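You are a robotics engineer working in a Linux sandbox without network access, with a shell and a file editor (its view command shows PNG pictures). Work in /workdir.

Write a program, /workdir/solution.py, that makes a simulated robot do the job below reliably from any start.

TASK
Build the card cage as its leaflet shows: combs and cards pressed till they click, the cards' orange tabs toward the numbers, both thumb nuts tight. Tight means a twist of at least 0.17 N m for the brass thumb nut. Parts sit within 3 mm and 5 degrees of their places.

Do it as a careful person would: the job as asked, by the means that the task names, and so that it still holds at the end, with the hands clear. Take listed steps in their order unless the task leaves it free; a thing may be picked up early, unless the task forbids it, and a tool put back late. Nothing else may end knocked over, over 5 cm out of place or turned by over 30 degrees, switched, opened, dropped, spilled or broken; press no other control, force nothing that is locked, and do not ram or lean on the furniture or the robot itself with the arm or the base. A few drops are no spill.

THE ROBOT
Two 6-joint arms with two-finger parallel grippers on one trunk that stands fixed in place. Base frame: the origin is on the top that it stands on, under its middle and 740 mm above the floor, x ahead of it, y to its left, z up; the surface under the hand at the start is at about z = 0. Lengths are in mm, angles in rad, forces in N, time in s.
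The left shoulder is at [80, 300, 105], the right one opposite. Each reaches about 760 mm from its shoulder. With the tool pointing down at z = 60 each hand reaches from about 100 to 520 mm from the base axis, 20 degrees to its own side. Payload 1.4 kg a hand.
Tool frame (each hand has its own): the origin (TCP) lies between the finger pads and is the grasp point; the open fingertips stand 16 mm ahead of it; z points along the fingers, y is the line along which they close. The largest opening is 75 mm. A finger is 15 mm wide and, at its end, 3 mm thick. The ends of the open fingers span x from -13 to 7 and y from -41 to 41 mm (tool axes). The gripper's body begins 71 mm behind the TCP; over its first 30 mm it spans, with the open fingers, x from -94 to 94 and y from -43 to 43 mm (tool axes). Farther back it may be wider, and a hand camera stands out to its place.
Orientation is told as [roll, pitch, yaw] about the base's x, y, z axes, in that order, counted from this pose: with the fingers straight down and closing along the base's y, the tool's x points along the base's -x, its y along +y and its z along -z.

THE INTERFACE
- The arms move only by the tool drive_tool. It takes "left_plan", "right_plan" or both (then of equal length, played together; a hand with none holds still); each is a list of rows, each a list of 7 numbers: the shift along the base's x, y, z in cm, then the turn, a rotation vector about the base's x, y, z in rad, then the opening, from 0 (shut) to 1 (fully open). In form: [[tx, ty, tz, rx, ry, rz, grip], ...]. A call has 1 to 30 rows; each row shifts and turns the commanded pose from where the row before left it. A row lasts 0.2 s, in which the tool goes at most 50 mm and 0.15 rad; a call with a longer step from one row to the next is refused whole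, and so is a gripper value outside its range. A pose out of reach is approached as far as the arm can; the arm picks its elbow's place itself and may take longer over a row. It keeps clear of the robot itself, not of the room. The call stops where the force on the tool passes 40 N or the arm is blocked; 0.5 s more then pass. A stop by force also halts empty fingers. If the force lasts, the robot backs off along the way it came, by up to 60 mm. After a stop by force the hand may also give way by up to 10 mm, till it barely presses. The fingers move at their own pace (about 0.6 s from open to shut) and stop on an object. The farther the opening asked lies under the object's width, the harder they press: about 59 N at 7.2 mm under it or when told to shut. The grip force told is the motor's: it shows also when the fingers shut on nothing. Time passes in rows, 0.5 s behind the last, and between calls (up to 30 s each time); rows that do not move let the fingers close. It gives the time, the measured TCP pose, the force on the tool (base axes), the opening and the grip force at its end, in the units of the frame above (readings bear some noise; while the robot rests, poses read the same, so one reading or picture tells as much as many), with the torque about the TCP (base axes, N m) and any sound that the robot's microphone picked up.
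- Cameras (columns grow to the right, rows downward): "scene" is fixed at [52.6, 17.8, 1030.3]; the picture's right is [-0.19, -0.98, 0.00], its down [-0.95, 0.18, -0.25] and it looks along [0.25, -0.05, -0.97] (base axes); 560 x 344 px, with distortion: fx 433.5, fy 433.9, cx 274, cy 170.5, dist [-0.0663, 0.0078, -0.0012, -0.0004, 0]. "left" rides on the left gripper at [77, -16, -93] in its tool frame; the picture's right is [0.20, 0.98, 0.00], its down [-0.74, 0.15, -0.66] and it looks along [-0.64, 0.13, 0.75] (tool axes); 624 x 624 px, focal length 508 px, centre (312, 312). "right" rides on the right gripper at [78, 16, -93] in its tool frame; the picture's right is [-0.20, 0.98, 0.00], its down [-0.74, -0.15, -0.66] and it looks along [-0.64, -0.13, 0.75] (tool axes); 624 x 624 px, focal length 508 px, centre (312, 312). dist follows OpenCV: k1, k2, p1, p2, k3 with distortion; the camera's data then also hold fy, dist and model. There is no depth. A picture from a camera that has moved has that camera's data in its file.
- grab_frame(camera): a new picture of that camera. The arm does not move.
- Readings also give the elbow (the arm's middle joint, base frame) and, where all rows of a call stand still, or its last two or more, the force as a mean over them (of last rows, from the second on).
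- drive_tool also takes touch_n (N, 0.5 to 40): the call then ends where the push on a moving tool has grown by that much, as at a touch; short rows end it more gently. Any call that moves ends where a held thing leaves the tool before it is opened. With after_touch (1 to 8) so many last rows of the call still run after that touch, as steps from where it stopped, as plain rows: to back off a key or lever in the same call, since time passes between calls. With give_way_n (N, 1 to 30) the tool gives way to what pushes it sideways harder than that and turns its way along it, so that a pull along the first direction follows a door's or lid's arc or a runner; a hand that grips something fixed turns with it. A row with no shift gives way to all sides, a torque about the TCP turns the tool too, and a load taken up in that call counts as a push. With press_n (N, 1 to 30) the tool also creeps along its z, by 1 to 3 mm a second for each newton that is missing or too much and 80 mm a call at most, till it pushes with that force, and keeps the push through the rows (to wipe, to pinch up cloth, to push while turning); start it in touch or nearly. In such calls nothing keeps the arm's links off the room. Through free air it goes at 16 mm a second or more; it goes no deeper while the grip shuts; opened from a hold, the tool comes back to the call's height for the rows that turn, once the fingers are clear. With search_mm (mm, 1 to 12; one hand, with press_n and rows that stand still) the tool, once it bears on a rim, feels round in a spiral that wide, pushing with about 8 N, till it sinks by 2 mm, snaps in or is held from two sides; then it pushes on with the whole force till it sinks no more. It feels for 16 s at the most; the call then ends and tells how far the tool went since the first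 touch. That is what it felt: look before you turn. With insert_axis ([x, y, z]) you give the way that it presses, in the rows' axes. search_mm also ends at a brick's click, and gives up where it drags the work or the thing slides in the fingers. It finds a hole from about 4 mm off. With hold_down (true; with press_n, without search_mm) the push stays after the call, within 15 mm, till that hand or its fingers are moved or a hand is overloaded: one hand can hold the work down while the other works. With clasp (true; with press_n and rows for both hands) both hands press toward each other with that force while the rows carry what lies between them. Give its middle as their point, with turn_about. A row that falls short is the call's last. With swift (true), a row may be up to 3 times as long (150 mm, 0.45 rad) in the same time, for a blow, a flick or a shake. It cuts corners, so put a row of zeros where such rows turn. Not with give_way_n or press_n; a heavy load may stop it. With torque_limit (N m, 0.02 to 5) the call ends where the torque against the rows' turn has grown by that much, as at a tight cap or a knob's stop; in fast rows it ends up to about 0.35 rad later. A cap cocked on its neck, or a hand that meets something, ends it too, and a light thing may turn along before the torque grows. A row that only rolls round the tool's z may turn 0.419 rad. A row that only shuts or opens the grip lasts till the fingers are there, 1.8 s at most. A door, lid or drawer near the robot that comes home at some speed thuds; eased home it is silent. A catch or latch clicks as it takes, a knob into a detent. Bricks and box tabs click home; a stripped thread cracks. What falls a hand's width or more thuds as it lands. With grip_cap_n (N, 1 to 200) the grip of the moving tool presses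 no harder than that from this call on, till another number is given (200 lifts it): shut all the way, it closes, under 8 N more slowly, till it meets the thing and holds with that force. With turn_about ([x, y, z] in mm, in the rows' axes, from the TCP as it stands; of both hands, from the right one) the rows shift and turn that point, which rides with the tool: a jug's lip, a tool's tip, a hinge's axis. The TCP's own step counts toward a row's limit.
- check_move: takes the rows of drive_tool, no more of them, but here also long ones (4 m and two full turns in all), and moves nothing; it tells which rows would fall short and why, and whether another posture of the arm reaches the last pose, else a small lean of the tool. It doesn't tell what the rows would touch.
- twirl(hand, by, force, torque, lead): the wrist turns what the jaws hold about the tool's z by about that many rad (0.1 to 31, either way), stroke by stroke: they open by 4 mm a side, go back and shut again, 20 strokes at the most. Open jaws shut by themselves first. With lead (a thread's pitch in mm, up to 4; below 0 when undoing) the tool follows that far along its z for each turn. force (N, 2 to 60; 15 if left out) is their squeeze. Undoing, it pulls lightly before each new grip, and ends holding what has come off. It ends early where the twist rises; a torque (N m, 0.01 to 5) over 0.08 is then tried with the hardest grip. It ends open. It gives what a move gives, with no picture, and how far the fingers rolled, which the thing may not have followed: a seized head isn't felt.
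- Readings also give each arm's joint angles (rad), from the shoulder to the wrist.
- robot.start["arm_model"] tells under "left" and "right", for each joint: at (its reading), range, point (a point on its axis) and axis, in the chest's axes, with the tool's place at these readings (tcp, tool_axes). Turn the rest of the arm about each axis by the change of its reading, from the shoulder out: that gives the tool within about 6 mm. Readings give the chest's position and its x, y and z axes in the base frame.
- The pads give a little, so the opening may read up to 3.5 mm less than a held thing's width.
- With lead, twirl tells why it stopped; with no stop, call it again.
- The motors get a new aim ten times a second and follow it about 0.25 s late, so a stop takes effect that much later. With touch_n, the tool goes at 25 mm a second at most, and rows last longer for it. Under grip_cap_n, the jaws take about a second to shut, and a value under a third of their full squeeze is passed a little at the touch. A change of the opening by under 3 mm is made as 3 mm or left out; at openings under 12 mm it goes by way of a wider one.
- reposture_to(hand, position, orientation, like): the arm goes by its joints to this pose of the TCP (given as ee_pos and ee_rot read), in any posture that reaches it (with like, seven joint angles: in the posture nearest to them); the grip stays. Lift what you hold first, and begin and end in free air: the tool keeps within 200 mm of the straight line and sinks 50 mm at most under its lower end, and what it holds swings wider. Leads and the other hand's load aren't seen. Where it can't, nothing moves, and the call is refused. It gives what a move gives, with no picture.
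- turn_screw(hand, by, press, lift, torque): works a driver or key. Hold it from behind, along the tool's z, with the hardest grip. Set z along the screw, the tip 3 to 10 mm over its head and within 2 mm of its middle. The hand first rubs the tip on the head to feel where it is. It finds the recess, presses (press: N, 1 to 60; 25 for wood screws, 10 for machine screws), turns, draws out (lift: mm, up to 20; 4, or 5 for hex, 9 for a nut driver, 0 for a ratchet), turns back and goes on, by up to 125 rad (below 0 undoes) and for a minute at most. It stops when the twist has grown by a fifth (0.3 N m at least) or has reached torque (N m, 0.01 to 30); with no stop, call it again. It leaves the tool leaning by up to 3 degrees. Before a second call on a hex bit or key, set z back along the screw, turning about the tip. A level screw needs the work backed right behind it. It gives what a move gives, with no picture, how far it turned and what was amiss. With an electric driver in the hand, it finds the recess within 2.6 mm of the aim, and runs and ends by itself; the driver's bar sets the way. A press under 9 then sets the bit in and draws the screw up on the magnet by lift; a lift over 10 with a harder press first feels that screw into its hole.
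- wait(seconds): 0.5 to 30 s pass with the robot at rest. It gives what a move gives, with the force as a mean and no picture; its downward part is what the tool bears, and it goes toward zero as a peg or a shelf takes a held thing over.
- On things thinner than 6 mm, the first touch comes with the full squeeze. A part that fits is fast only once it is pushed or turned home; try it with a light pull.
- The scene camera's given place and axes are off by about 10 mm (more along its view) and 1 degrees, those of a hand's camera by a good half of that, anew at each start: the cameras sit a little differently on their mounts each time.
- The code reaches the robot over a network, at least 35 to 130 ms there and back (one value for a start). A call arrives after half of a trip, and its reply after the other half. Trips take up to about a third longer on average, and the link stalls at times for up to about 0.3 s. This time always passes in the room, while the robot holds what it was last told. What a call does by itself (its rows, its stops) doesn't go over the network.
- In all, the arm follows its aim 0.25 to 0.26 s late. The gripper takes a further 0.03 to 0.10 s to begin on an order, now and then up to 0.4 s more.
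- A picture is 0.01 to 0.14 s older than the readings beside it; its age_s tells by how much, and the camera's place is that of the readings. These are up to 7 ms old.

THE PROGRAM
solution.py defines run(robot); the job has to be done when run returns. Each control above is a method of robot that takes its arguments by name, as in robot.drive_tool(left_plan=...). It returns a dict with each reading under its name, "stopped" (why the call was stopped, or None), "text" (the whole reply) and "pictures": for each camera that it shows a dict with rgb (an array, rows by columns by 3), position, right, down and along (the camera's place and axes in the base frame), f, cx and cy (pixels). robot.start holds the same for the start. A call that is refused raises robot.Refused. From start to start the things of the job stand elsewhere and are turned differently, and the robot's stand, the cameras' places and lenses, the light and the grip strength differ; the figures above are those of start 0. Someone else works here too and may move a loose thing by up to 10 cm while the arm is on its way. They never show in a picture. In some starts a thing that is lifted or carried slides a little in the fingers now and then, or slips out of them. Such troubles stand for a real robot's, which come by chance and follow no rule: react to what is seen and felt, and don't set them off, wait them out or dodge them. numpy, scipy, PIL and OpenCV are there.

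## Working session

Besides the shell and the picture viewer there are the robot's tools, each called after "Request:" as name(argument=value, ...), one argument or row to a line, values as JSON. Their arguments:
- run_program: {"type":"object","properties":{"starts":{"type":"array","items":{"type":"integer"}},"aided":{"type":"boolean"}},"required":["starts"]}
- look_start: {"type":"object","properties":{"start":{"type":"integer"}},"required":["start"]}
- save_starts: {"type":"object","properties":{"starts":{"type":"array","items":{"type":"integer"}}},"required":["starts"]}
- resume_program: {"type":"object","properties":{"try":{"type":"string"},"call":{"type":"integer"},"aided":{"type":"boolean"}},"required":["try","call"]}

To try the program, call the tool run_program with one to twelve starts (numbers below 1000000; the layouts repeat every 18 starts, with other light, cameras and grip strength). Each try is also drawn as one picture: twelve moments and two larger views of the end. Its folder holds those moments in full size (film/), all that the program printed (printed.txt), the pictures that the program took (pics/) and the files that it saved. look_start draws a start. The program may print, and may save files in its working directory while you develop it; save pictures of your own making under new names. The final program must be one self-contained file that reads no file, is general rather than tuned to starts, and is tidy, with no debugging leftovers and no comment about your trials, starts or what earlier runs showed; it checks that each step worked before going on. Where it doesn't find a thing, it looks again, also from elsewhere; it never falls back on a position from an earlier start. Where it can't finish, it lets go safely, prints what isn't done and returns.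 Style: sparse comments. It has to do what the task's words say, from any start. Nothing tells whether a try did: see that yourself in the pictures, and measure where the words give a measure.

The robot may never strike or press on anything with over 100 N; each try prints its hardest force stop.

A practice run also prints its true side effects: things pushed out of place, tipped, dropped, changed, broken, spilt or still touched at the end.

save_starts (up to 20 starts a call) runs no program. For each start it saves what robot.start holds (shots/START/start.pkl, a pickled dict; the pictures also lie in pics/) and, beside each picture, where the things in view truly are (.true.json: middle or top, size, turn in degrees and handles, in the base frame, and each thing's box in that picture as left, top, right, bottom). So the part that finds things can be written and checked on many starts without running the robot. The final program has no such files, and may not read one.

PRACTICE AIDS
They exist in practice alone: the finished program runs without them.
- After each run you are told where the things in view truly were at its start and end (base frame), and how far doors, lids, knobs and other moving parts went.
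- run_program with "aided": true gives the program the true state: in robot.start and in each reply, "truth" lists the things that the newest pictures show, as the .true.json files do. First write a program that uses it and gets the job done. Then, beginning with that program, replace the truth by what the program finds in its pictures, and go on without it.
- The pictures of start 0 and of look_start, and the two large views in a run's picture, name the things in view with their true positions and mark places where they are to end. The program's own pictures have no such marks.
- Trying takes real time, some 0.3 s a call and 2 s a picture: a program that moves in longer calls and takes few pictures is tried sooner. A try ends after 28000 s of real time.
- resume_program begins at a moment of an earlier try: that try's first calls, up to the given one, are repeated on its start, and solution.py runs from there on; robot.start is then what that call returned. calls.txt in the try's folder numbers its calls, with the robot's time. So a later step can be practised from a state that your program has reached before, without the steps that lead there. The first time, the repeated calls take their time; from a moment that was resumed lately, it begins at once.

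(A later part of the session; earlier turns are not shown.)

```bash
cd /workdir && for s in 45 46; do echo == $s; dev/lg 042_start$s | grep "^> \(take\|seek\|drag\|examine\|hand_over\|set_down\|press_anew\)\|HUNT\|PRINT\|CHECKPOINT\|stopped in\|would meet" | cut -c1-175; done; dev/lg 042_start46 | tail -22
```

```text
== 45
CHECKPOINT -1 call 106 time 226.1
> take [106] t=226 real=381 comb [ 276. -220.    5.] r 0.8 G[-13 -45  18] z[1.  0.2 0. ] sp14
> hand_over [122] t=278 real=417 comb [ 279. -221.   45.]  l 0.0 G[13 39 18] z[-1.   0.2  0. ] sp20
> hand_over [140] t=309 real=454 comb [202.  -9. 344.]  r 0.8 G[ 0  3 35] z[-0.  -0.2 -1. ] sp20
CHECKPOINT 0 call 180 time 369.1
> take [180] t=369 real=527 comb [ 335. -309.   17.] r 0.6 G[ 0  1 34] z[ 0. -0. -1.] sp14
CHECKPOINT 1 call 214 time 424.0
> take [214] t=424 real=593 red card [ 406. -544.   37.] r 0.4 G[-5  0 62] z[ 0.2  0.  -1. ] sp24
CHECKPOINT 2 call 259 time 483.2
> take [259] t=483 real=652 black card [411. -73.  36.] r 0.3 G[-5  0 62] z[ 0.2  0.  -1. ] sp24
CHECKPOINT 3 call 305 time 548.4
> take [305] t=548 real=734 green card [ 408. -453.   36.] r 0.3 G[-5  0 62] z[ 0.2  0.  -1. ] sp24
CHECKPOINT 4 call 351 time 605.4
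> take [351] t=605 real=791 green card [412.  18.  36.] r 0.4 G[-7  0 62] z[ 0.3  0.  -0.9] sp24
CHECKPOINT 5 call 404 time 673.1
> take [404] t=673 real=868 blue card [279. -61.  37.] r 0.3 G[-5  0 62] z[ 0.2  0.  -1. ] sp24
   [420] right drive_tool ['stopped in row 7 (right hand): the held thing left the tool; the commanded pose is now the measured one'] [-0.6 -0.5 -1.2]
< insert TROUBLE stopped on the way: stopped in row 7 (right hand): the held thing left the tool; the commanded pose is now the measured one
PRINT trying again: stopped on the way: stopped in row 7 (right hand): the held thing left the tool; the commanded pose is now the measured one
> seek [422] t=699 real=887 blue card [ 351. -140.  178.]
  HUNT blue card views 135 139 patch 227.0 -264.0 475.0 -16.0 -> 0.81 [ 315. -136.    6.] tilt 89 truth {(323.0, -135.0, 6.0): 89} cpu 4
  HUNT blue card views 135 142 patch 221.0 -230.0 409.0 -42.0 -> 0.86 [ 316. -137.    7.] tilt 89 truth {(323.0, -135.0, 6.0): 89} cpu 5
> take [441] t=736 real=930 blue card [ 316. -137.    7.] l 1.7 G[-37  17  35] z[ 0. -1.  0.] sp14
> examine [462] t=770 real=954 blue card [ 311. -138.   38.]
   [463] left drive_tool ['heard: thud', 'stopped in row 23 (left hand): the held thing left the tool; the commanded pose is now the measured one'] [-1.   1.3 -
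< examine TROUBLE stopped on the way: stopped in row 23 (left hand): the held thing left the tool; the commanded pose is now the measured one
PRINT trying again: stopped on the way: stopped in row 23 (left hand): the held thing left the tool; the commanded pose is now the measured one
> seek [463] t=777 real=959 blue card [183. 118. 257.]
  HUNT blue card views 146 148 patch 59.0 -6.0 308.0 158.0 -> 0.91 [230.  80.   5.] tilt 90 truth {(237.0, 80.0, 3.0): 90} cpu 2
  HUNT blue card views 146 151 patch 136.0 -14.0 324.0 158.0 -> 0.89 [229.  81.   3.] tilt 90 truth {(237.0, 80.0, 3.0): 90} cpu 4
> take [478] t=807 real=993 blue card [229.  81.   3.] l 1.3 G[-37  17  35] z[ 0. -1.  0.] sp14
   [493] left drive_tool ['stopped in row 4 (left hand): the held thing left the tool; the commanded pose is now the measured one'] [ 1.   0.7 -1.1]
PRINT trying again: the blue card is not where it was
> seek [493] t=834 real=1009 blue card [231.  73.  32.]
  HUNT blue card views 154 157 patch 107.0 -51.0 355.0 158.0 -> 0.93 [233.  73.   4.] tilt 91 truth {(241.0, 72.0, 3.0): 90} cpu 3
  HUNT blue card views 154 160 patch 139.0 -21.0 327.0 158.0 -> 0.87 [233.  73.   3.] tilt 90 truth {(241.0, 72.0, 3.0): 90} cpu 4
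> take [510] t=867 real=1041 blue card [233.  73.   3.] l 1.3 G[-37  17  35] z[ 0. -1.  0.] sp14
> examine [525] t=894 real=1059 blue card [233.  71.  36.]
  HUNT blue card views 164 167 patch 141.0 43.0 299.0 201.0 -> 0.21 [296.  73. 123.] tilt 134 truth {} cpu 6
> hand_over [534] t=911 real=1090 blue card [218. 123. 197.]  r 0.5 G[-5  0 62] z[ 0.2  0.  -1. ] sp20
CHECKPOINT 6 call 580 time 987.8
> take [580] t=988 real=1167 yellow card [412. -27.  35.] r 0.3 G[-7  0 62] z[ 0.3  0.  -0.9] sp24
CHECKPOINT 7 call 628 time 1046.0
> take [628] t=1046 real=1225 white card [ 407. -498.   37.] r 0.3 G[-5  0 62] z[ 0.2  0.  -1. ] sp24
CHECKPOINT 8 call 667 time 1099.3
> take [667] t=1099 real=1281 pillar [ 293. -422.   38.] r 0.3 G[-3  2 49] z[ 0.4 -0.2 -0.9] sp24
CHECKPOINT 9 call 708 time 1164.0
> take [708] t=1164 real=1352 pillar [ 293. -477.   38.] r 0.2 G[-3  3 49] z[ 0.3 -0.3 -0.9] sp24
   [725] right drive_tool ['stopped in row 4 (right hand): the held thing left the tool; the commanded pose is now the measured one'] [-0.4  0.2 -0.8]
PRINT trying again: the pillar is not where it was
> seek [727] t=1194 real=1370 pillar [ 294. -479.   76.]
  HUNT pillar views 228 229 patch 189.0 -585.0 400.0 -373.0 -> 0.96 [ 293. -478.   39.] tilt 179 truth {(304.0, -475.0, 38.0): 0} cpu 1
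  HUNT pillar views 228 232 patch 217.0 -553.0 369.0 -402.0 -> 0.97 [ 293. -477.   39.] tilt 179 truth {(304.0, -475.0, 38.0): 0} cpu 2
> take [740] t=1216 real=1389 pillar [ 293. -477.   39.] r 0.2 G[-3  2 49] z[ 0.4 -0.2 -0.9] sp24
> examine [752] t=1231 real=1400 pillar [ 294. -478.   78.]
  HUNT pillar views 236 239 patch 190.0 -182.0 311.0 -61.0 -> 0.89 [ 250. -122.  206.] tilt 178 truth {} cpu 2
CHECKPOINT 10 call 787 time 1289.1
> take [787] t=1289 real=1468 bar [ 172. -344.    2.] r 1.9 G[ 0 92 19] z[ 0.   0.5 -0.9] sp8
CHECKPOINT 11 call 828 time 1344.7
> take [828] t=1345 real=1525 nut [ 112. -432.    5.] r 0.4 G[-3  1 20] z[ 0.2 -0.1 -1. ] sp24
CHECKPOINT 12 call 861 time 1395.1
> take [861] t=1395 real=1573 nut [ 198. -517.    6.] r 0.3 G[-3  5 20] z[ 0.2 -0.3 -0.9] sp24
CHECKPOINT 13 call 900 time 1447.1
== 46
CHECKPOINT -1 call 89 time 172.5
> take [89] t=172 real=356 comb [ 350. -175.   17.] r 0.4 G[ 0  3 35] z[ 0.  -0.2 -1. ] sp24
   [103] right drive_tool ['stopped in row 12 (right hand): the held thing left the tool; the commanded pose is now the measured one'] [1.4 0.5 1.3]
< insert TROUBLE stopped on the way: stopped in row 12 (right hand): the held thing left the tool; the commanded pose is now the measured one
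PRINT trying again: stopped on the way: stopped in row 12 (right hand): the held thing left the tool; the commanded pose is now the measured one
> seek [105] t=226 real=389 comb [ 470. -171.   56.]
  HUNT comb views 44 51 patch 292.0 -349.0 647.0 7.0 -> 0.90 [ 493. -172.   13.] tilt 66 truth {(483.0, -159.0, 13.0): 65} cpu 8
  HUNT comb views 44 54 patch 345.0 -319.0 641.0 -24.0 -> 0.91 [ 493. -171.   13.] tilt 66 truth {(483.0, -159.0, 13.0): 65} cpu 10
> drag [131] t=280 real=465 comb [ 493. -171.   13.]
> seek [146] t=319 real=487 comb [ 485. -235.   13.]
  HUNT comb views 56 60 patch 307.0 -412.0 663.0 -57.0 -> 0.85 [ 503. -176.    9.] tilt 78 truth {(493.0, -163.0, 10.0): 78} cpu 10
  HUNT comb views 56 63 patch 355.0 -324.0 651.0 -28.0 -> 0.86 [ 503. -174.    9.] tilt 78 truth {(493.0, -163.0, 10.0): 78} cpu 12
> drag [164] t=355 real=546 comb [ 503. -174.    9.]
> seek [188] t=411 real=583 comb [511.  -6.   9.]
  HUNT comb views 65 70 patch 334.0 -184.0 668.0 171.0 -> 0.81 [ 511. -153.    4.] tilt 88 truth {(500.0, -140.0, 6.0): 90} cpu 7
  HUNT comb views 65 73 patch 364.0 -300.0 659.0 -5.0 -> 0.86 [ 511. -151.    4.] tilt 90 truth {(500.0, -140.0, 6.0): 90} cpu 10
> drag [209] t=457 real=642 comb [ 511. -151.    4.]
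> seek [232] t=510 real=682 comb [520. -30.   4.]
  HUNT comb views 75 81 patch 343.0 -207.0 668.0 148.0 -> 0.86 [531.  16.   4.] tilt 90 truth {(515.0, 29.0, 6.0): 90} cpu 7
  HUNT comb views 75 84 patch 384.0 -131.0 668.0 164.0 -> 0.90 [530.  17.   3.] tilt 89 truth {(515.0, 29.0, 6.0): 90} cpu 8
> take [256] t=569 real=744 comb [530.  17.   3.] l 2.7 G[-16 -50  18] z[0.9 0.5 0. ] sp11 skew -0.05
> examine [268] t=595 real=764 comb [530.  13.  38.]
  HUNT comb views 88 91 patch 162.0 -72.0 428.0 193.0 -> 0.60 [427.  55.  95.] tilt 127 truth {(271.0, 75.0, 203.0): 87} cpu 8
> hand_over [277] t=613 real=802 comb [294.  60. 232.]  r 0.7 G[ 0 -3 35] z[ 0.   0.2 -1. ] sp20
CHECKPOINT 0 call 319 time 679.7
> take [319] t=680 real=875 comb [ 287. -163.   17.] r 0.3 G[ 0  3 35] z[ 0.  -0.2 -1. ] sp24
CHECKPOINT 1 call 353 time 719.8
> take [353] t=720 real=918 red card [ 421. -452.   36.] r 0.3 G[-7  0 62] z[ 0.3  0.  -0.9] sp24
CHECKPOINT 2 call 398 time 778.6
> take [398] t=779 real=977 black card [434.  19.  36.] r 0.4 G[-7  0 62] z[ 0.3  0.  -0.9] sp24
CHECKPOINT 3 call 438 time 838.8
> take [438] t=839 real=1056 green card [ 423. -362.   36.] r 0.3 G[-7  0 62] z[ 0.3  0.  -0.9] sp24
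CHECKPOINT 4 call 480 time 903.5
> take [480] t=904 real=1129 green card [435. 111.  36.] r 1.0 G[-24   0  62] z[ 0.6  0.  -0.8] sp24
> press_anew [531] t=979 real=1223 green card [ 425. -171.   50.] 
CHECKPOINT 5 call 554 time 1012.4
> take [554] t=1012 real=1249 blue card [302.  33.  37.] r 0.4 G[-5  0 62] z[ 0.2  0.  -1. ] sp24
CHECKPOINT 6 call 593 time 1067.2
> take [593] t=1067 real=1309 yellow card [433.  65.  36.] r 0.6 G[-10   0  62] z[ 0.5  0.  -0.9] sp24
CHECKPOINT 7 call 633 time 1128.5
> take [633] t=1128 real=1370 white card [ 422. -407.   37.] r 0.3 G[-7  0 62] z[ 0.3  0.  -0.9] sp24
   [698] right drive_tool ['stopped in row 4 (right hand): the force on the tool passed its limit at 47 N (the readings are from after the stop); the commanded 
> press_anew [704] t=1216 real=1465 white card [ 430. -255.   51.] 
   [722] right drive_tool ['stopped in row 5 (right hand): the force on the tool passed its limit at 40 N (the readings are from after the stop); the commanded 
PRINT trying again: the white card is not home
> take [729] t=1256 real=1497 white card [ 428. -255.   50.] r 0.4 G[-7  0 62] z[ 0.3  0.  -0.9] sp14
CHECKPOINT 8 call 771 time 1306.2
> take [771] t=1306 real=1556 pillar [ 309. -328.   38.] r 0.3 G[-4  1 49] z[ 0.5 -0.1 -0.9] sp24
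CHECKPOINT 9 call 815 time 1371.9
> take [815] t=1372 real=1631 pillar [ 308. -383.   38.] r 0.3 G[-4  1 49] z[ 0.5 -0.1 -0.9] sp24
CHECKPOINT 10 call 866 time 1437.4
> take [866] t=1437 real=1694 bar [ 229. -157.   11.] r 0.3 G[  0 -17  19] z[ 0.   0.2 -1. ] sp24
CHECKPOINT 11 call 903 time 1483.9
> take [903] t=1484 real=1734 nut [ 128. -243.    5.] l 0.9 G[ 5  8 20] z[-0.3 -0.5 -0.8] sp14
   [918] left drive_tool ["left hand out of reach, approached as far as the arm can: row 2 (row 2: the arm would meet the robot's body; short by 3.0 mm and 0.0 
PRINT trying again: the arm comes too close to the robot
> take [920] t=1508 real=1748 nut [ 123. -248.    8.] l 1.3 G[ 6 10 19] z[-0.4 -0.6 -0.7] sp11
CHECKPOINT 12 call 957 time 1551.7
> take [957] t=1552 real=1793 nut [ 239. -367.    6.] r 0.4 G[-3  5 20] z[ 0.2 -0.3 -0.9] sp24
CHECKPOINT 13 call 990 time 1598.5
< take widths [36.9, 23.2] [ 239.5 -369.    44.2]
      truth brass thumb nut [233.0, -361.0, 46.0] 48.0 0
> insert [972] t=1574 real=1807 right 
  pic 305 [977] left nut None cage err [-1.8 -1.1 23.8 -0.4  0.1 -0.6]
  pic 306 [977] right nut 35/36 [ 0.2  0.2 -0.1  0.1  0.2 -0. ] cage err [-1.6 -0.9 23.6 -0.3  0.3 -0.6]
  pic 307 [980] left nut None cage err [ 0.   0.1 13.3 -0.   0.2  0.2]
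  pic 308 [980] right nut 31/35 [ 0.1 -0.  -0.1 -0.2 -0.2 -0. ] cage err [ 0.1  0.1 13.2 -0.3  0.   0.2]
> enter [980] t=1588 real=1822  
   [981] right drive_tool ["touch 7 [-0.9 -0.8 -0.9]
  pic 309 [983] left nut None cage err [ 2.2  1.6  2.8  0.1 -0.5  0.4]
  pic 310 [983] right nut 32/35 [-0.3 -0.2  0.  -0.1  0.3 -0. ] cage err [ 1.9  1.4  2.8 -0.  -0.2  0.4]
< enter widths [74.9, 23.0] [ 427.3 -293.    97.5]
      truth brass thumb nut [418.0, -284.0, 100.0] 152.0 0
    push 7 F [ 1.1 -0.1 10.6] T [0.07 0.05 0.01] [ 1.2 -0.4  1.6  0.   0.2  0.1]
    push 3 F [-1.  -0.1  0.2] T [ 0.02 -0.08  0.01] [1.5 0.2 2.7 0.2 0.1 0.2]
  pic 311 [990] left nut 54/60 [ 0.7 -2.   3.8  0.3  0.   0. ] cage err [ 0.8 -2.2  3.4  0.3  0.1  0. ]
  pic 312 [990] right nut 54/54 [-0.6  2.3  0.4 -0.3  0.6  0. ] cage err [ 0.1 -0.2  4.2  0.1  0.7  0. ]
< insert widths [74.9, 37.0] [ 425.5 -294.7   98.8]
      truth brass thumb nut [418.0, -284.0, 100.0] 153.0 0
CHECKPOINT 13 call 990 time 1598.5
real time 1834 cpu 369
real time 1838 cpu 370
```

```bash
cd /workdir; wc -l lib/*.py; cat lib/l_handle.py
```

```text
   146 lib/a_base.py
    39 lib/b_colours.py
    93 lib/c_shape.py
   135 lib/d_parts.py
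   171 lib/e_vision.py
   157 lib/f_find.py
   262 lib/g_arm.py
   165 lib/h_cell.py
    96 lib/i_kinds.py
   169 lib/j_survey.py
   285 lib/k_plan.py
   321 lib/l_handle.py
   244 lib/m_job.py
  2283 total
# ---------------------------------------------------------------- handling parts

IN_HAND = spread([2.5, .7, 2.5], [.02, .04, .02])
SLID = spread([9, 1, 7], [.03, .15, .03])
AT_REST = spread([3, 3, 1.5], [.02, .02, .03])
CREEP = spread([.4, .1, .4], [.002, .005, .002])


def watch(cell, *arms):
    """Looks at the part in work with some arms' cameras; tells whether any saw it."""
    return any([cell.sight(cell.observe(arm), cell.part) for arm in arms])


def tally(shape, M, views, others):
    """How many points of a shape's outline some views show about M, and how many they miss."""
    fits = [Fit(shape, M, CAMERA_DOUBT, [view], others, (9, 5, 3)) for view in views]
    return sum(fit.found for fit in fits), sum(fit.count - fit.found for fit in fits)


def slid_to(shape, M, tool, views, others):
    """Where a held shape shows clearly better than at M, having slid or swung between the pads; or None."""
    found, missed = tally(shape, M, views, others)
    if found > 3 * missed + 10:
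        return None
    closing, axes = tool[:3, 1], np.kron(np.eye(2), tool[:3, :3])
    starts = [moved(M, by * unit(closing * closing[2] - UP)) for by in (0, 10, 20, 30)]
    starts += [pivot(rotv(by * closing), at(tool, FINGERTIP / 2)) @ M for by in (.25, -.25, .5, -.5)]
    poses = [refine(shape, N, axes @ spread([4, .7, 4], [.02, .1, .02]) @ axes.T, views, others)[1] for N in starts]
    merit, M = max(((np.subtract(*tally(shape, N, views, others)), N) for N in poses), key=first)
    return M if merit > max(found - missed, 0) + max(12, .25 * (found + missed)) else None


def lose(cell, part):
    for arm in cell.arms:
        arm.held = None
    cell.things.remove(part)
    cell.part = None
    raise Trouble('the %s is not where it was' % part.name)


def inspect(cell, points, arms):
    """Close views of some points, from several sides."""
    middle, views = points.mean(0), []
    for arm in sorted(arms, key=lambda arm: -middle[1] * SIGN[arm.side]):
        while len(views) < 3 and (view := cell.glance(arm, points, 140 + norm(points - middle).max(), views)):
            views.append(view)
    return views


def seek(cell, part):
    """Looks for a part round its last known place, and then all over the table."""
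    cell.things, cell.part = [thing for thing in cell.things if thing is not part], None
    for arm in cell.arms:
        arm.park()
        arm.open(75)
    low, high = patch(cell, y=(-365, 420))
    rounds, views, best = [((low, high), 3), ((low, high), 5)], [], (0, None)
    size = norm(part.shape.high - part.shape.low) / 2

    def around(M, reach):
        middle = np.clip(at(M, part.shape.middle)[:2], low, high)
        return np.maximum(middle - reach, low), np.minimum(middle + reach, high)

    if part.M is not None:
        rounds = [(around(part.M, size + 70), 2), (around(part.M, size + 150), 3)] + rounds
    for k, (corners, times) in enumerate(rounds):
        quality, M = hunt(cell, part, cell.scan(*corners, times, views), *corners)
        if quality > .25:
            views += inspect(cell, at(M, part.shape.balls[::4, :3]), cell.arms)
            best = max(best, hunt(cell, part, views, *around(M, size + 40)), key=first)
        if best[0] > .66 - .08 * k:
            part.M, part.fresh, part.doubtful = best[1], True, True
            return cell.add(part)
    raise Trouble('the %s is nowhere to be seen' % part.name)


def examine(cell, part):
    """Holds a part up before the other hand's camera, to find anew how it sits in the fingers."""
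    arm, part.doubtful = cell.holder(part), False
    arm.other.park()
    arm.other.open(75)
    arm.move(ik(arm.side, T(Rz(-.6 * SIGN[arm.side]) @ DOWN @ Ry(-.6), [250, 110 * SIGN[arm.side], 230])))
    views = [cell.observe(arm), *inspect(cell, at(part.M, part.shape.balls[::4, :3]), [arm.other])]
    reach = norm(part.shape.high - part.shape.low) / 2 + 25
    low, high = part.centre - reach, part.centre + reach
    quality, M = hunt(cell, part, views, low[:2], high[:2], np.arange(low[2], high[2], 4))
    if quality > .5 and box_distances(np.array([[*at(arm.tool, FINGERTIP / 2), 0]]), [(M @ N, h) for N, h in part.shape.bulk]) < 12:
        relabel(arm, inv(M) @ arm.tool)
    cell.focus(part, IN_HAND)
    locate(cell, arm)


def drag(cell, part):
    """Presses shut fingers on a fallen part and draws it toward the open table; tells whether there was a way to."""
    way = None if stand_of(cell, part) else way_to_drag(cell, part)
    if not way:
        return False
    arm, tools = way
    arm.other.park()
    arm.open(0)
    arm.move(arm.solve(moved(tools[0], LIFT * UP)))
    cell.observe(arm)
    arm.glide(moved(tools[0], 10 * UP))
    arm.settle(moved(tools[0], 10 * UP))
    if arm.glide(moved(tools[0], -10 * UP), 2, touch_n=5)['stopped']:
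        for _ in range(2):
            arm.push(8, at(arm.tool, FINGERTIP))
    height, swept = gap(arm.tool, tools[0])[2], []
    for tool in tools[3::3] + tools[-1:] * 2:
        stopped = arm.glide(moved(tool, height * UP), 5, touch_n=16)['stopped']
        swept.append(moved(part.M, gap(arm.tool, tools[0])[:3] * (1, 1, 0)))
        if stopped:
            break
    for _ in range(3):
        arm.push(0, at(arm.tool, FINGERTIP))
    arm.glide(moved(arm.tool, LIFT * UP))
    boxes = [(M @ N, half) for M in swept for N, half in part.shape.bulk]
    shifted = [part] + [thing for thing in cell.things if thing.kind is NUTS and thing is not part and not thing.done
                        and box_distances(np.array([[*thing.centre, 0]]), boxes) < 18]
    course = [part.centre + gap(tool, tools[0])[:3] for tool in tools]
    part.M, part.misses = swept[len(swept) // 2], 0
    for thing in shifted:
        seek(cell, thing)
    part.snags += course[norm(course - part.centre).argmin() + 2:][:1]
    return True


def gripping(arm, hold):
    return max(.2, hold.width - 5) < arm.width < hold.width + 5


def check_grip(cell, arm):
    if not gripping(arm, arm.hold):
        lose(cell, arm.held)


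def locate(cell, *eyes):
    """Finds anew how a held part sits between the fingers."""
    part, arm = cell.part, cell.holder(cell.part)
    check_grip(cell, arm)
    cell.cov[PART, PART] += CREEP
    views = [cell.observe(eye) for eye in eyes]
    if (M := slid_to(part.shape, part.M, arm.tool, views, cell.scenery(part))) is not None:
        relabel(arm, inv(M) @ arm.tool)
        cell.focus(part, IN_HAND)
    if any([cell.sight(view, part) for view in views]):
        return True
    cell.focus(part, SLID)
    return any([cell.sight(view, part) for view in views])


def reach_for(cell, part, hold):
    """Brings open fingers round a part, guided by their camera, and shuts them."""
    arm, stand, planned = hold.arm, stand_of(cell, part), part.M

    def goal(away=0):
        return back(part.M @ hold.G @ hold.askew, away)

    arm.open(hold.width + hold.spare)
    arm.move(arm.solve(goal(APPROACH)))
    if cell.holder(part):
        cell.forget(arm.slack, spread(4, .012))
    else:
        cell.focus(part, AT_REST)
    trusted, part.fresh = part.fresh or cell.holder(part), False
    if not (watch(cell, arm) or trusted) or not cell.holder(part) and norm(gap(part.M, planned)[:3]) > 12:
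        lose(cell, part)
    if stand:
        stand.M = part.M
    arm.glide(goal(18))
    arm.settle(goal(18))
    watch(cell, arm)
    arm.settle(goal(18), 1)
    if arm.glide(goal(1.5), 4, touch_n=12)['stopped'] and gap(goal(), arm.tool)[:3] @ arm.tool[:3, 2] > 4:
        raise Trouble('the fingers met something')
    arm.settle(goal(), 1, tries=2)
    if hold.width > EDGEWISE and arm.glide(goal(-8), 1.5, touch_n=6)['stopped']:
        for _ in range(2):
            arm.push(6, at(arm.tool, FINGERTIP))
    arm.shut(25 if hold.width > EDGEWISE else 200)


def seize(cell, part, hold):
    arm = hold.arm
    arm.other.park()
    reach_for(cell, part, hold)
    if not gripping(arm, hold):
        lose(cell, part)
    deeper = at(inv(part.M @ hold.G), arm.tool[:3, 3])[2] * (hold.width > EDGEWISE)
    arm.held, arm.hold, arm.G, part.home = part, hold, hold.G @ T(p=deeper * UP), part.M
    cell.focus(part, IN_HAND)


def take(cell, part, hold):
    arm, height = hold.arm, rise(cell, part)
    part.misses += 1
    seize(cell, part, hold)
    part.clicked = False
    arm.glide(moved(arm.tool, 12 * UP), 3)
    arm.glide(moved(arm.tool, (height - 12) * UP))
    locate(cell, arm)
    part.misses, part.snags = 0, []


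def let_go(arm, spare):
    arm.held = None
    arm.open(arm.hold.width + spare)
    withdraw(arm, APPROACH)


def withdraw(arm, by):
    """Backs the fingers off as far as the arm can, up to some length."""
    for length in (by, by * .7, by * .4):
        if ease(arm, [back(arm.tool, length)], -.02):
            arm.glide(back(arm.tool, 10), 3)
            arm.glide(back(arm.tool, length - 10))
            return


def hand_over(cell, part, q, hold):
    giver, taker = cell.holder(part), hold.arm
    taker.park()
    giver.move(q)
    locate(cell, giver)
    reach_for(cell, part, hold)
    if not gripping(taker, hold):
        raise Trouble('the other hand missed the %s' % part.name)
    taker.held, taker.hold, taker.G = part, hold, hold.G
    let_go(giver, 20)
    giver.park()
    cell.focus(part, IN_HAND)
    locate(cell, taker)


def relabel(arm, G):
    """Counts a held part as the likeness of itself that G holds."""
    arm.G, arm.held.M = G, arm.tool @ inv(G)


def relax(arm, force=3):
    """Leaves just a light, straight push on a held part."""
    for _ in range(4):
        arm.push(force, arm.held.centre)
        if norm(arm.force - force * UP) < 5:
            break


def set_down(cell, part, preferred=()):
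    """Puts a part on the open table, picking it up first if need be: in a steady pose, or else as it comes."""
    def ending(hold, place):
        return best_hold(hold.arm, part, place, Grasp(0, hold.G, hold.width), LIFT, (14, 8))

    starts = first_holds(cell, part)[:4]
    if not starts:
        raise Trouble('no hand gets at the %s' % part.name)
    steady = [*preferred, *free_places(cell, part, part.kind.lies)]
    if not cell.holder(part):
        take(cell, part, next((hold for place in steady for hold in starts if ending(hold, place)), starts[0]))
    hold, = first_holds(cell, part)
    arm, M = hold.arm, T(DOWN @ Ry(-.2)) @ inv(hold.G)
    lowest = min(at(M, part.shape.corners)[:, 2].min(), -19)
    rough = free_places(cell, part, [moved(M, -at(M, part.shape.middle) * (1, 1, 0) - lowest * UP)])
    for k, place in enumerate(steady + rough):
        if end := ending(hold, place):
            break
    else:
        raise Trouble('no place for the %s' % part.name)
    relabel(arm, end.G)
    arm.move(arm.solve(moved(place, 30 * UP) @ arm.G))
    locate(cell, arm)
    arm.settle(moved(place, 20 * UP) @ arm.G)
    arm.glide(moved(place, -3 * UP) @ arm.G, 3, touch_n=7)
    relax(arm)
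    let_go(arm, end.spare)
    part.M, part.hemmed = T(place[:3, :3], [*part.M[:2, 3], place[2, 3]]), None
    if k >= len(steady):
        seek(cell, part)


def fetch(cell, part, goal):
    """Gets a part into a hand that can put it at a goal; gives that arm."""
    for _ in range(10):
        arm = cell.holder(part)
        if arm and part.doubtful:
            examine(cell, part)
        starts = first_holds(cell, part)
        if not arm and min(map(first, starts), default=np.inf) > 6 - 2.5 * part.misses and drag(cell, part):
            continue
        way = plan(cell, part, starts, goal)
        if not way:
            set_down(cell, part)
        elif not arm:
            take(cell, part, way.first)
        elif way.meeting:
            hand_over(cell, part, *way.meeting)
        else:
            relabel(arm, way.last.G)
            arm.hold = way.last
            return arm
    raise Trouble('no hold on the %s will do' % part.name)


def recover(cell):
    """Frees both hands after a mishap."""
    for arm in cell.arms:
        if arm.held and not gripping(arm, arm.hold):
            with contextlib.suppress(Trouble):
                lose(cell, arm.held)
    for arm in sorted(cell.arms, key=lambda arm: bool(arm.held)):
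        with contextlib.suppress(Trouble):
            if arm.held:
                arm.held.doubtful = True
                for _ in range(6):
                    if arm.clearance([arm.q], load=arm.load).min() < 10:
                        arm.glide(moved(arm.tool, 20 * UP), 4, touch_n=20)
            elif arm.clearance([arm.q]).min() < 12:
                if not arm.grip:
                    arm.open(arm.width + 10)
                withdraw(arm, APPROACH)
```

```bash
cd /workdir; cat lib/m_job.py
```

```text
# ---------------------------------------------------------------- the job

FORCES = (10, 16, 22, 26, 30, 34, 37, 40, 46)
TIGHT, LEAD = .3, .8


def offset(part, goal):
    """How far a part is beside a goal, and how far above it."""
    d = at(inv(goal) @ part.M, part.kind.points) - part.kind.points
    return norm(d[:, :2]).max(), d[:, 2].mean()


def caught(part, goal):
    """Whether a part stands in its seat, if not yet all the way down; counts it as the likeness nearest to it."""
    part.M = min((part.M @ like for like in part.kind.likes), key=lambda M: norm(gap(M, goal)[3:]))
    beside, above = offset(part, goal)
    return beside < 3 and above < part.kind.caught and part.M[:3, 2] @ goal[:3, 2] > np.cos(.1)


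def second_eye(cell, arm, part, goal, tools):
    """Sets the other arm's camera to watch a part and its seat from the side; gives the arms that see them."""
    corners, mine = box(*zip(part.shape.low, part.shape.high)), arm.camera(arm.q)[:3, 2]
    points = np.vstack([at(part.M, corners), at(goal, corners[1::2]), at(cell.cage.M, box((-48, 48), (-108, 108), [36]))])
    aimed = cell.aim(arm.other, points, 200, lambda C, q: 2 * abs(C[:3, 2] @ mine), ignore=[part],
                     passing=[arm.solve(tool) for tool in tools])
    return [arm.other, arm] if aimed else [arm]


def follow(cell, eyes):
    if not locate(cell, *eyes):
        raise Trouble('the %s is not to be seen in the hand' % cell.part.name)


def line_up(cell, eyes, goal, within):
    arm = eyes[-1]
    for k in range(7):
        beside, above = offset(arm.held, goal)
        if beside < within * (1 + k / 8) and abs(above) < 2.2:
            return
        arm.glide(goal @ arm.G, 4, **({'touch_n': 10} if above > 5 else {}))
        arm.settle(goal @ arm.G, .6, at(inv(arm.G), arm.held.kind.points), 3)
        follow(cell, eyes)
    raise Trouble('the %s does not line up' % arm.held.name)


def enter(cell, eyes, goal):
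    """Lowers a held part into its seat, centring it again where it meets a rim; tells whether it got in."""
    arm, part, misses = eyes[-1], cell.part, 0
    for _ in range(8):
        height = max(-3, offset(part, goal)[1] - 32)
        arm.glide(moved(goal, height * UP) @ arm.G, 2.5, touch_n=8)
        follow(cell, eyes)
        beside, above = offset(part, goal)
        if above > part.kind.caught or beside > part.kind.play:
            misses += 1
            if misses == 3:
                return False
            arm.settle(moved(goal, (above - .3) * UP) @ arm.G, .5, at(inv(arm.G), part.kind.points), 3)
        elif above < 7.5:
            break
    return offset(part, goal)[1] < part.kind.caught


def press(cell, arm):
    """Pushes a held part down ever harder, till it clicks."""
    part = arm.held
    for force in FORCES:
        if part.clicked or force > 20 and lean(arm.tool) > .55:
            break
        if arm.push(force, at(part.M, np.mean(part.kind.points, 0)))['stopped']:
            break


def release(cell, eyes, goal):
    """Lets go of the part in work and looks where it stays."""
    arm, part = eyes[-1], cell.part
    relax(arm)
    let_go(arm, arm.hold.spare)
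    views, others = [cell.observe(eye) for eye in eyes], cell.scenery(part)
    poses = [goal] + [moved(goal, max(0, offset(part, goal)[1]) * UP)] * (not part.clicked)
    part.M = max(poses, key=lambda M: np.subtract(*tally(part.shape, M, views, others)))
    for doubt in (spread(1.5, .015), spread(4, .08)):
        cell.focus(part, doubt)
        if any([cell.sight(view, part) for view in views]) or part.clicked:
            return
    lose(cell, part)


def press_anew(cell, part, goal):
    """Grips a part that stands in its seat from straight above, and presses it home."""
    hold = min(ways_to_take(cell, part), key=lambda hold: hold.cost + 3 * lean(part.M @ hold.G), default=None)
    if hold:
        seize(cell, part, hold)
        press(cell, hold.arm)
        release(cell, [hold.arm], goal)


def insert(cell, arm, goal):
    """Carries a held part to its seat, puts it in, lets go and checks it."""
    part, kind = arm.held, arm.held.kind
    hover = moved(goal, (kind.stages[0][0] + 10) * UP)
    arm.other.park()
    arm.other.open(75)
    arm.move(arm.solve(hover @ arm.G))
    eyes = second_eye(cell, arm, part, goal, [goal @ arm.G, back(goal @ arm.G, APPROACH)])
    cell.focus(part, SLID)
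    follow(cell, eyes)
    if not ease(arm, [goal @ arm.G, hover @ arm.G], 0) or room_for(arm, part, [arm.solve(moved(goal, 2 * UP) @ arm.G)], arm.width) < .5:
        raise Trouble('the %s has slid in the fingers' % part.name)
    for attempt in range(4):
        aim = moved(goal, RNG.normal(0, .3 * attempt, 3) * (1, 1, 0))
        for height, within in kind.stages[-1 if attempt else 0:]:
            line_up(cell, eyes, moved(aim, height * UP), within)
        if enter(cell, eyes, aim):
            break
        arm.glide(moved(arm.tool, 5 * UP), 3)
    else:
        raise Trouble('the %s does not go in' % part.name)
    if kind.clicks:
        press(cell, arm)
    else:
        relax(arm, 7)
    release(cell, eyes, goal)


def stroke(arm, nut, holds, hard):
    """Grips a nut and turns it: briskly under a light grip, or slowly to the full twist. Tells if the twist ended it."""
    G = holds[0].G
    arm.settle(nut.M @ G, 1)
    arm.shut(200 if hard else 12)
    if not gripping(arm, holds[0]):
        raise Trouble('the fingers missed the nut')
    start, span = arm.tool @ inv(G), (len(holds) - 1) * 2 * PI / 48
    angles = np.linspace(0, min(span, .6), 30) if hard else np.linspace(0, span, len(holds))
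    qs = [arm.solve(moved(start, -(LEAD * a / 2 / PI + .5) * UP) @ T(Rz(-a)) @ G) for a in angles]
    ended = arm.play(qs, torque_limit=TIGHT if hard else .12)['stopped'] or hard and arm.torque @ UP > TIGHT
    arm.open(holds[0].width + 10)
    return bool(ended)


def tighten(cell, nut, goal):
    """Runs a nut down its stud till it is snug, and then tightens it till it twice withstands the full twist."""
    nut.M = moved(goal, offset(nut, goal)[1] * UP)
    holds = turning_holds(cell, nut)
    arm, ended = holds[0].arm, 0
    arm.hold = holds[0]
    arm.other.park()
    arm.open(holds[0].width + 12)
    arm.move(arm.solve(back(nut.M @ holds[0].G, APPROACH)))
    cell.observe(arm)
    arm.glide(back(nut.M @ holds[0].G, 18))
    for k in range(30 + 600 // len(holds)):
        if k % 3 == 0 or ended == 1:
            cell.focus(nut, spread([.5, .5, 1.5], .005))
            watch(cell, arm)
            nut.M = moved(goal, max(0, offset(nut, goal)[1]) * UP)
        ended = ended + 1 if stroke(arm, nut, holds, ended > 0) else 0
        if ended == 3:
            break
        behind = [hold for hold in holds if gap(arm.tool, nut.M @ hold.G)[5] < .05]
        arm.play([arm.solve(nut.M @ hold.G) for hold in holds[len(behind) - 1::-1]])
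    withdraw(arm, APPROACH)
    if ended < 3 or offset(nut, goal)[1] > 2.5:
        raise Trouble('the nut does not get tight')


def choose(cell, spares, goals):
    """The one of some like parts that had best go in first."""
    def cost(order):
        places, total = [part.M for part in order], 0
        for part, goal in zip(order, goals):
            way = plan(cell, part, first_holds(cell, part), goal)
            total, part.M = total + (way.cost if way else 20), goal
        for part, M in zip(order, places):
            part.M = M
        return total

    known = [part for part in spares if part in cell.things]
    return min(itertools.permutations(known), key=cost)[0] if len(known) > 1 else (known or spares)[0]


def rescue_nuts(cell):
    """Moves nuts into the open that the growing cage would shut in."""
    for nut in [thing for thing in cell.things if thing.kind is NUTS]:
        if nut.hemmed is None:
            nut.hemmed = hemmed_in(cell, nut)
        if nut.hemmed > 3 and any(hold.cost < nut.hemmed - 1 for hold in first_holds(cell, nut)):
            set_down(cell, nut)


def persist(cell, action, attempts=7):
    for left in range(attempts)[::-1]:
        try:
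            return action()
        except (Trouble, cell.robot.Refused) as trouble:
            recover(cell)
            if not left:
                raise Trouble(trouble) from None
            print('trying again:', trouble)


def fit(cell, part, goal):
    """Gets a part into its seat, from wherever it is."""
    lost = part not in cell.things
    if lost:
        seek(cell, part)
    if not (lost and caught(part, goal)):
        insert(cell, fetch(cell, part, goal), goal)
    if part.kind.clicks and not part.clicked and caught(part, goal):
        press_anew(cell, part, goal)
    if not caught(part, goal) or offset(part, goal)[1] > part.kind.seated or part.kind.clicks and not part.clicked:
        raise Trouble('the %s is not home' % part.name)


def do_step(cell, parts, k):
    name, shape, kind, seat = STEPS[k]
    if kind in (COMBS, CARD_KIND):
        with contextlib.suppress(Trouble):
            persist(cell, lambda: rescue_nuts(cell), 3)
    goals = [cell.cage.M @ step[3] for step in STEPS[k:] if step[0] == name]
    part = choose(cell, [part for part in parts if part.name == name and not part.done], goals)
    persist(cell, lambda: fit(cell, part, goals[0]))
    if kind is NUTS:
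        persist(cell, lambda: tighten(cell, part, goals[0]), 3)
    part.M, part.done, cell.part = goals[0], True, None
    if kind is COMBS:
        cell.things.remove(part)
        cell.cage.shape = cell.cage.shape.joined(shape, seat)


def run(robot):
    cell, k = Cell(robot), 0
    try:
        parts = explore(cell)
        for k in range(len(STEPS)):
            do_step(cell, parts, k)
    except (Trouble, robot.Refused) as trouble:
        print('Stopped: %s. Not done: %s.' % (trouble, ', '.join(step[0] for step in STEPS[k:])))
    for arm in cell.arms:
        with contextlib.suppress(Trouble, robot.Refused):
            if arm.held:
                set_down(cell, arm.held, [arm.held.home])
        with contextlib.suppress(Trouble, robot.Refused):
            arm.park()
```

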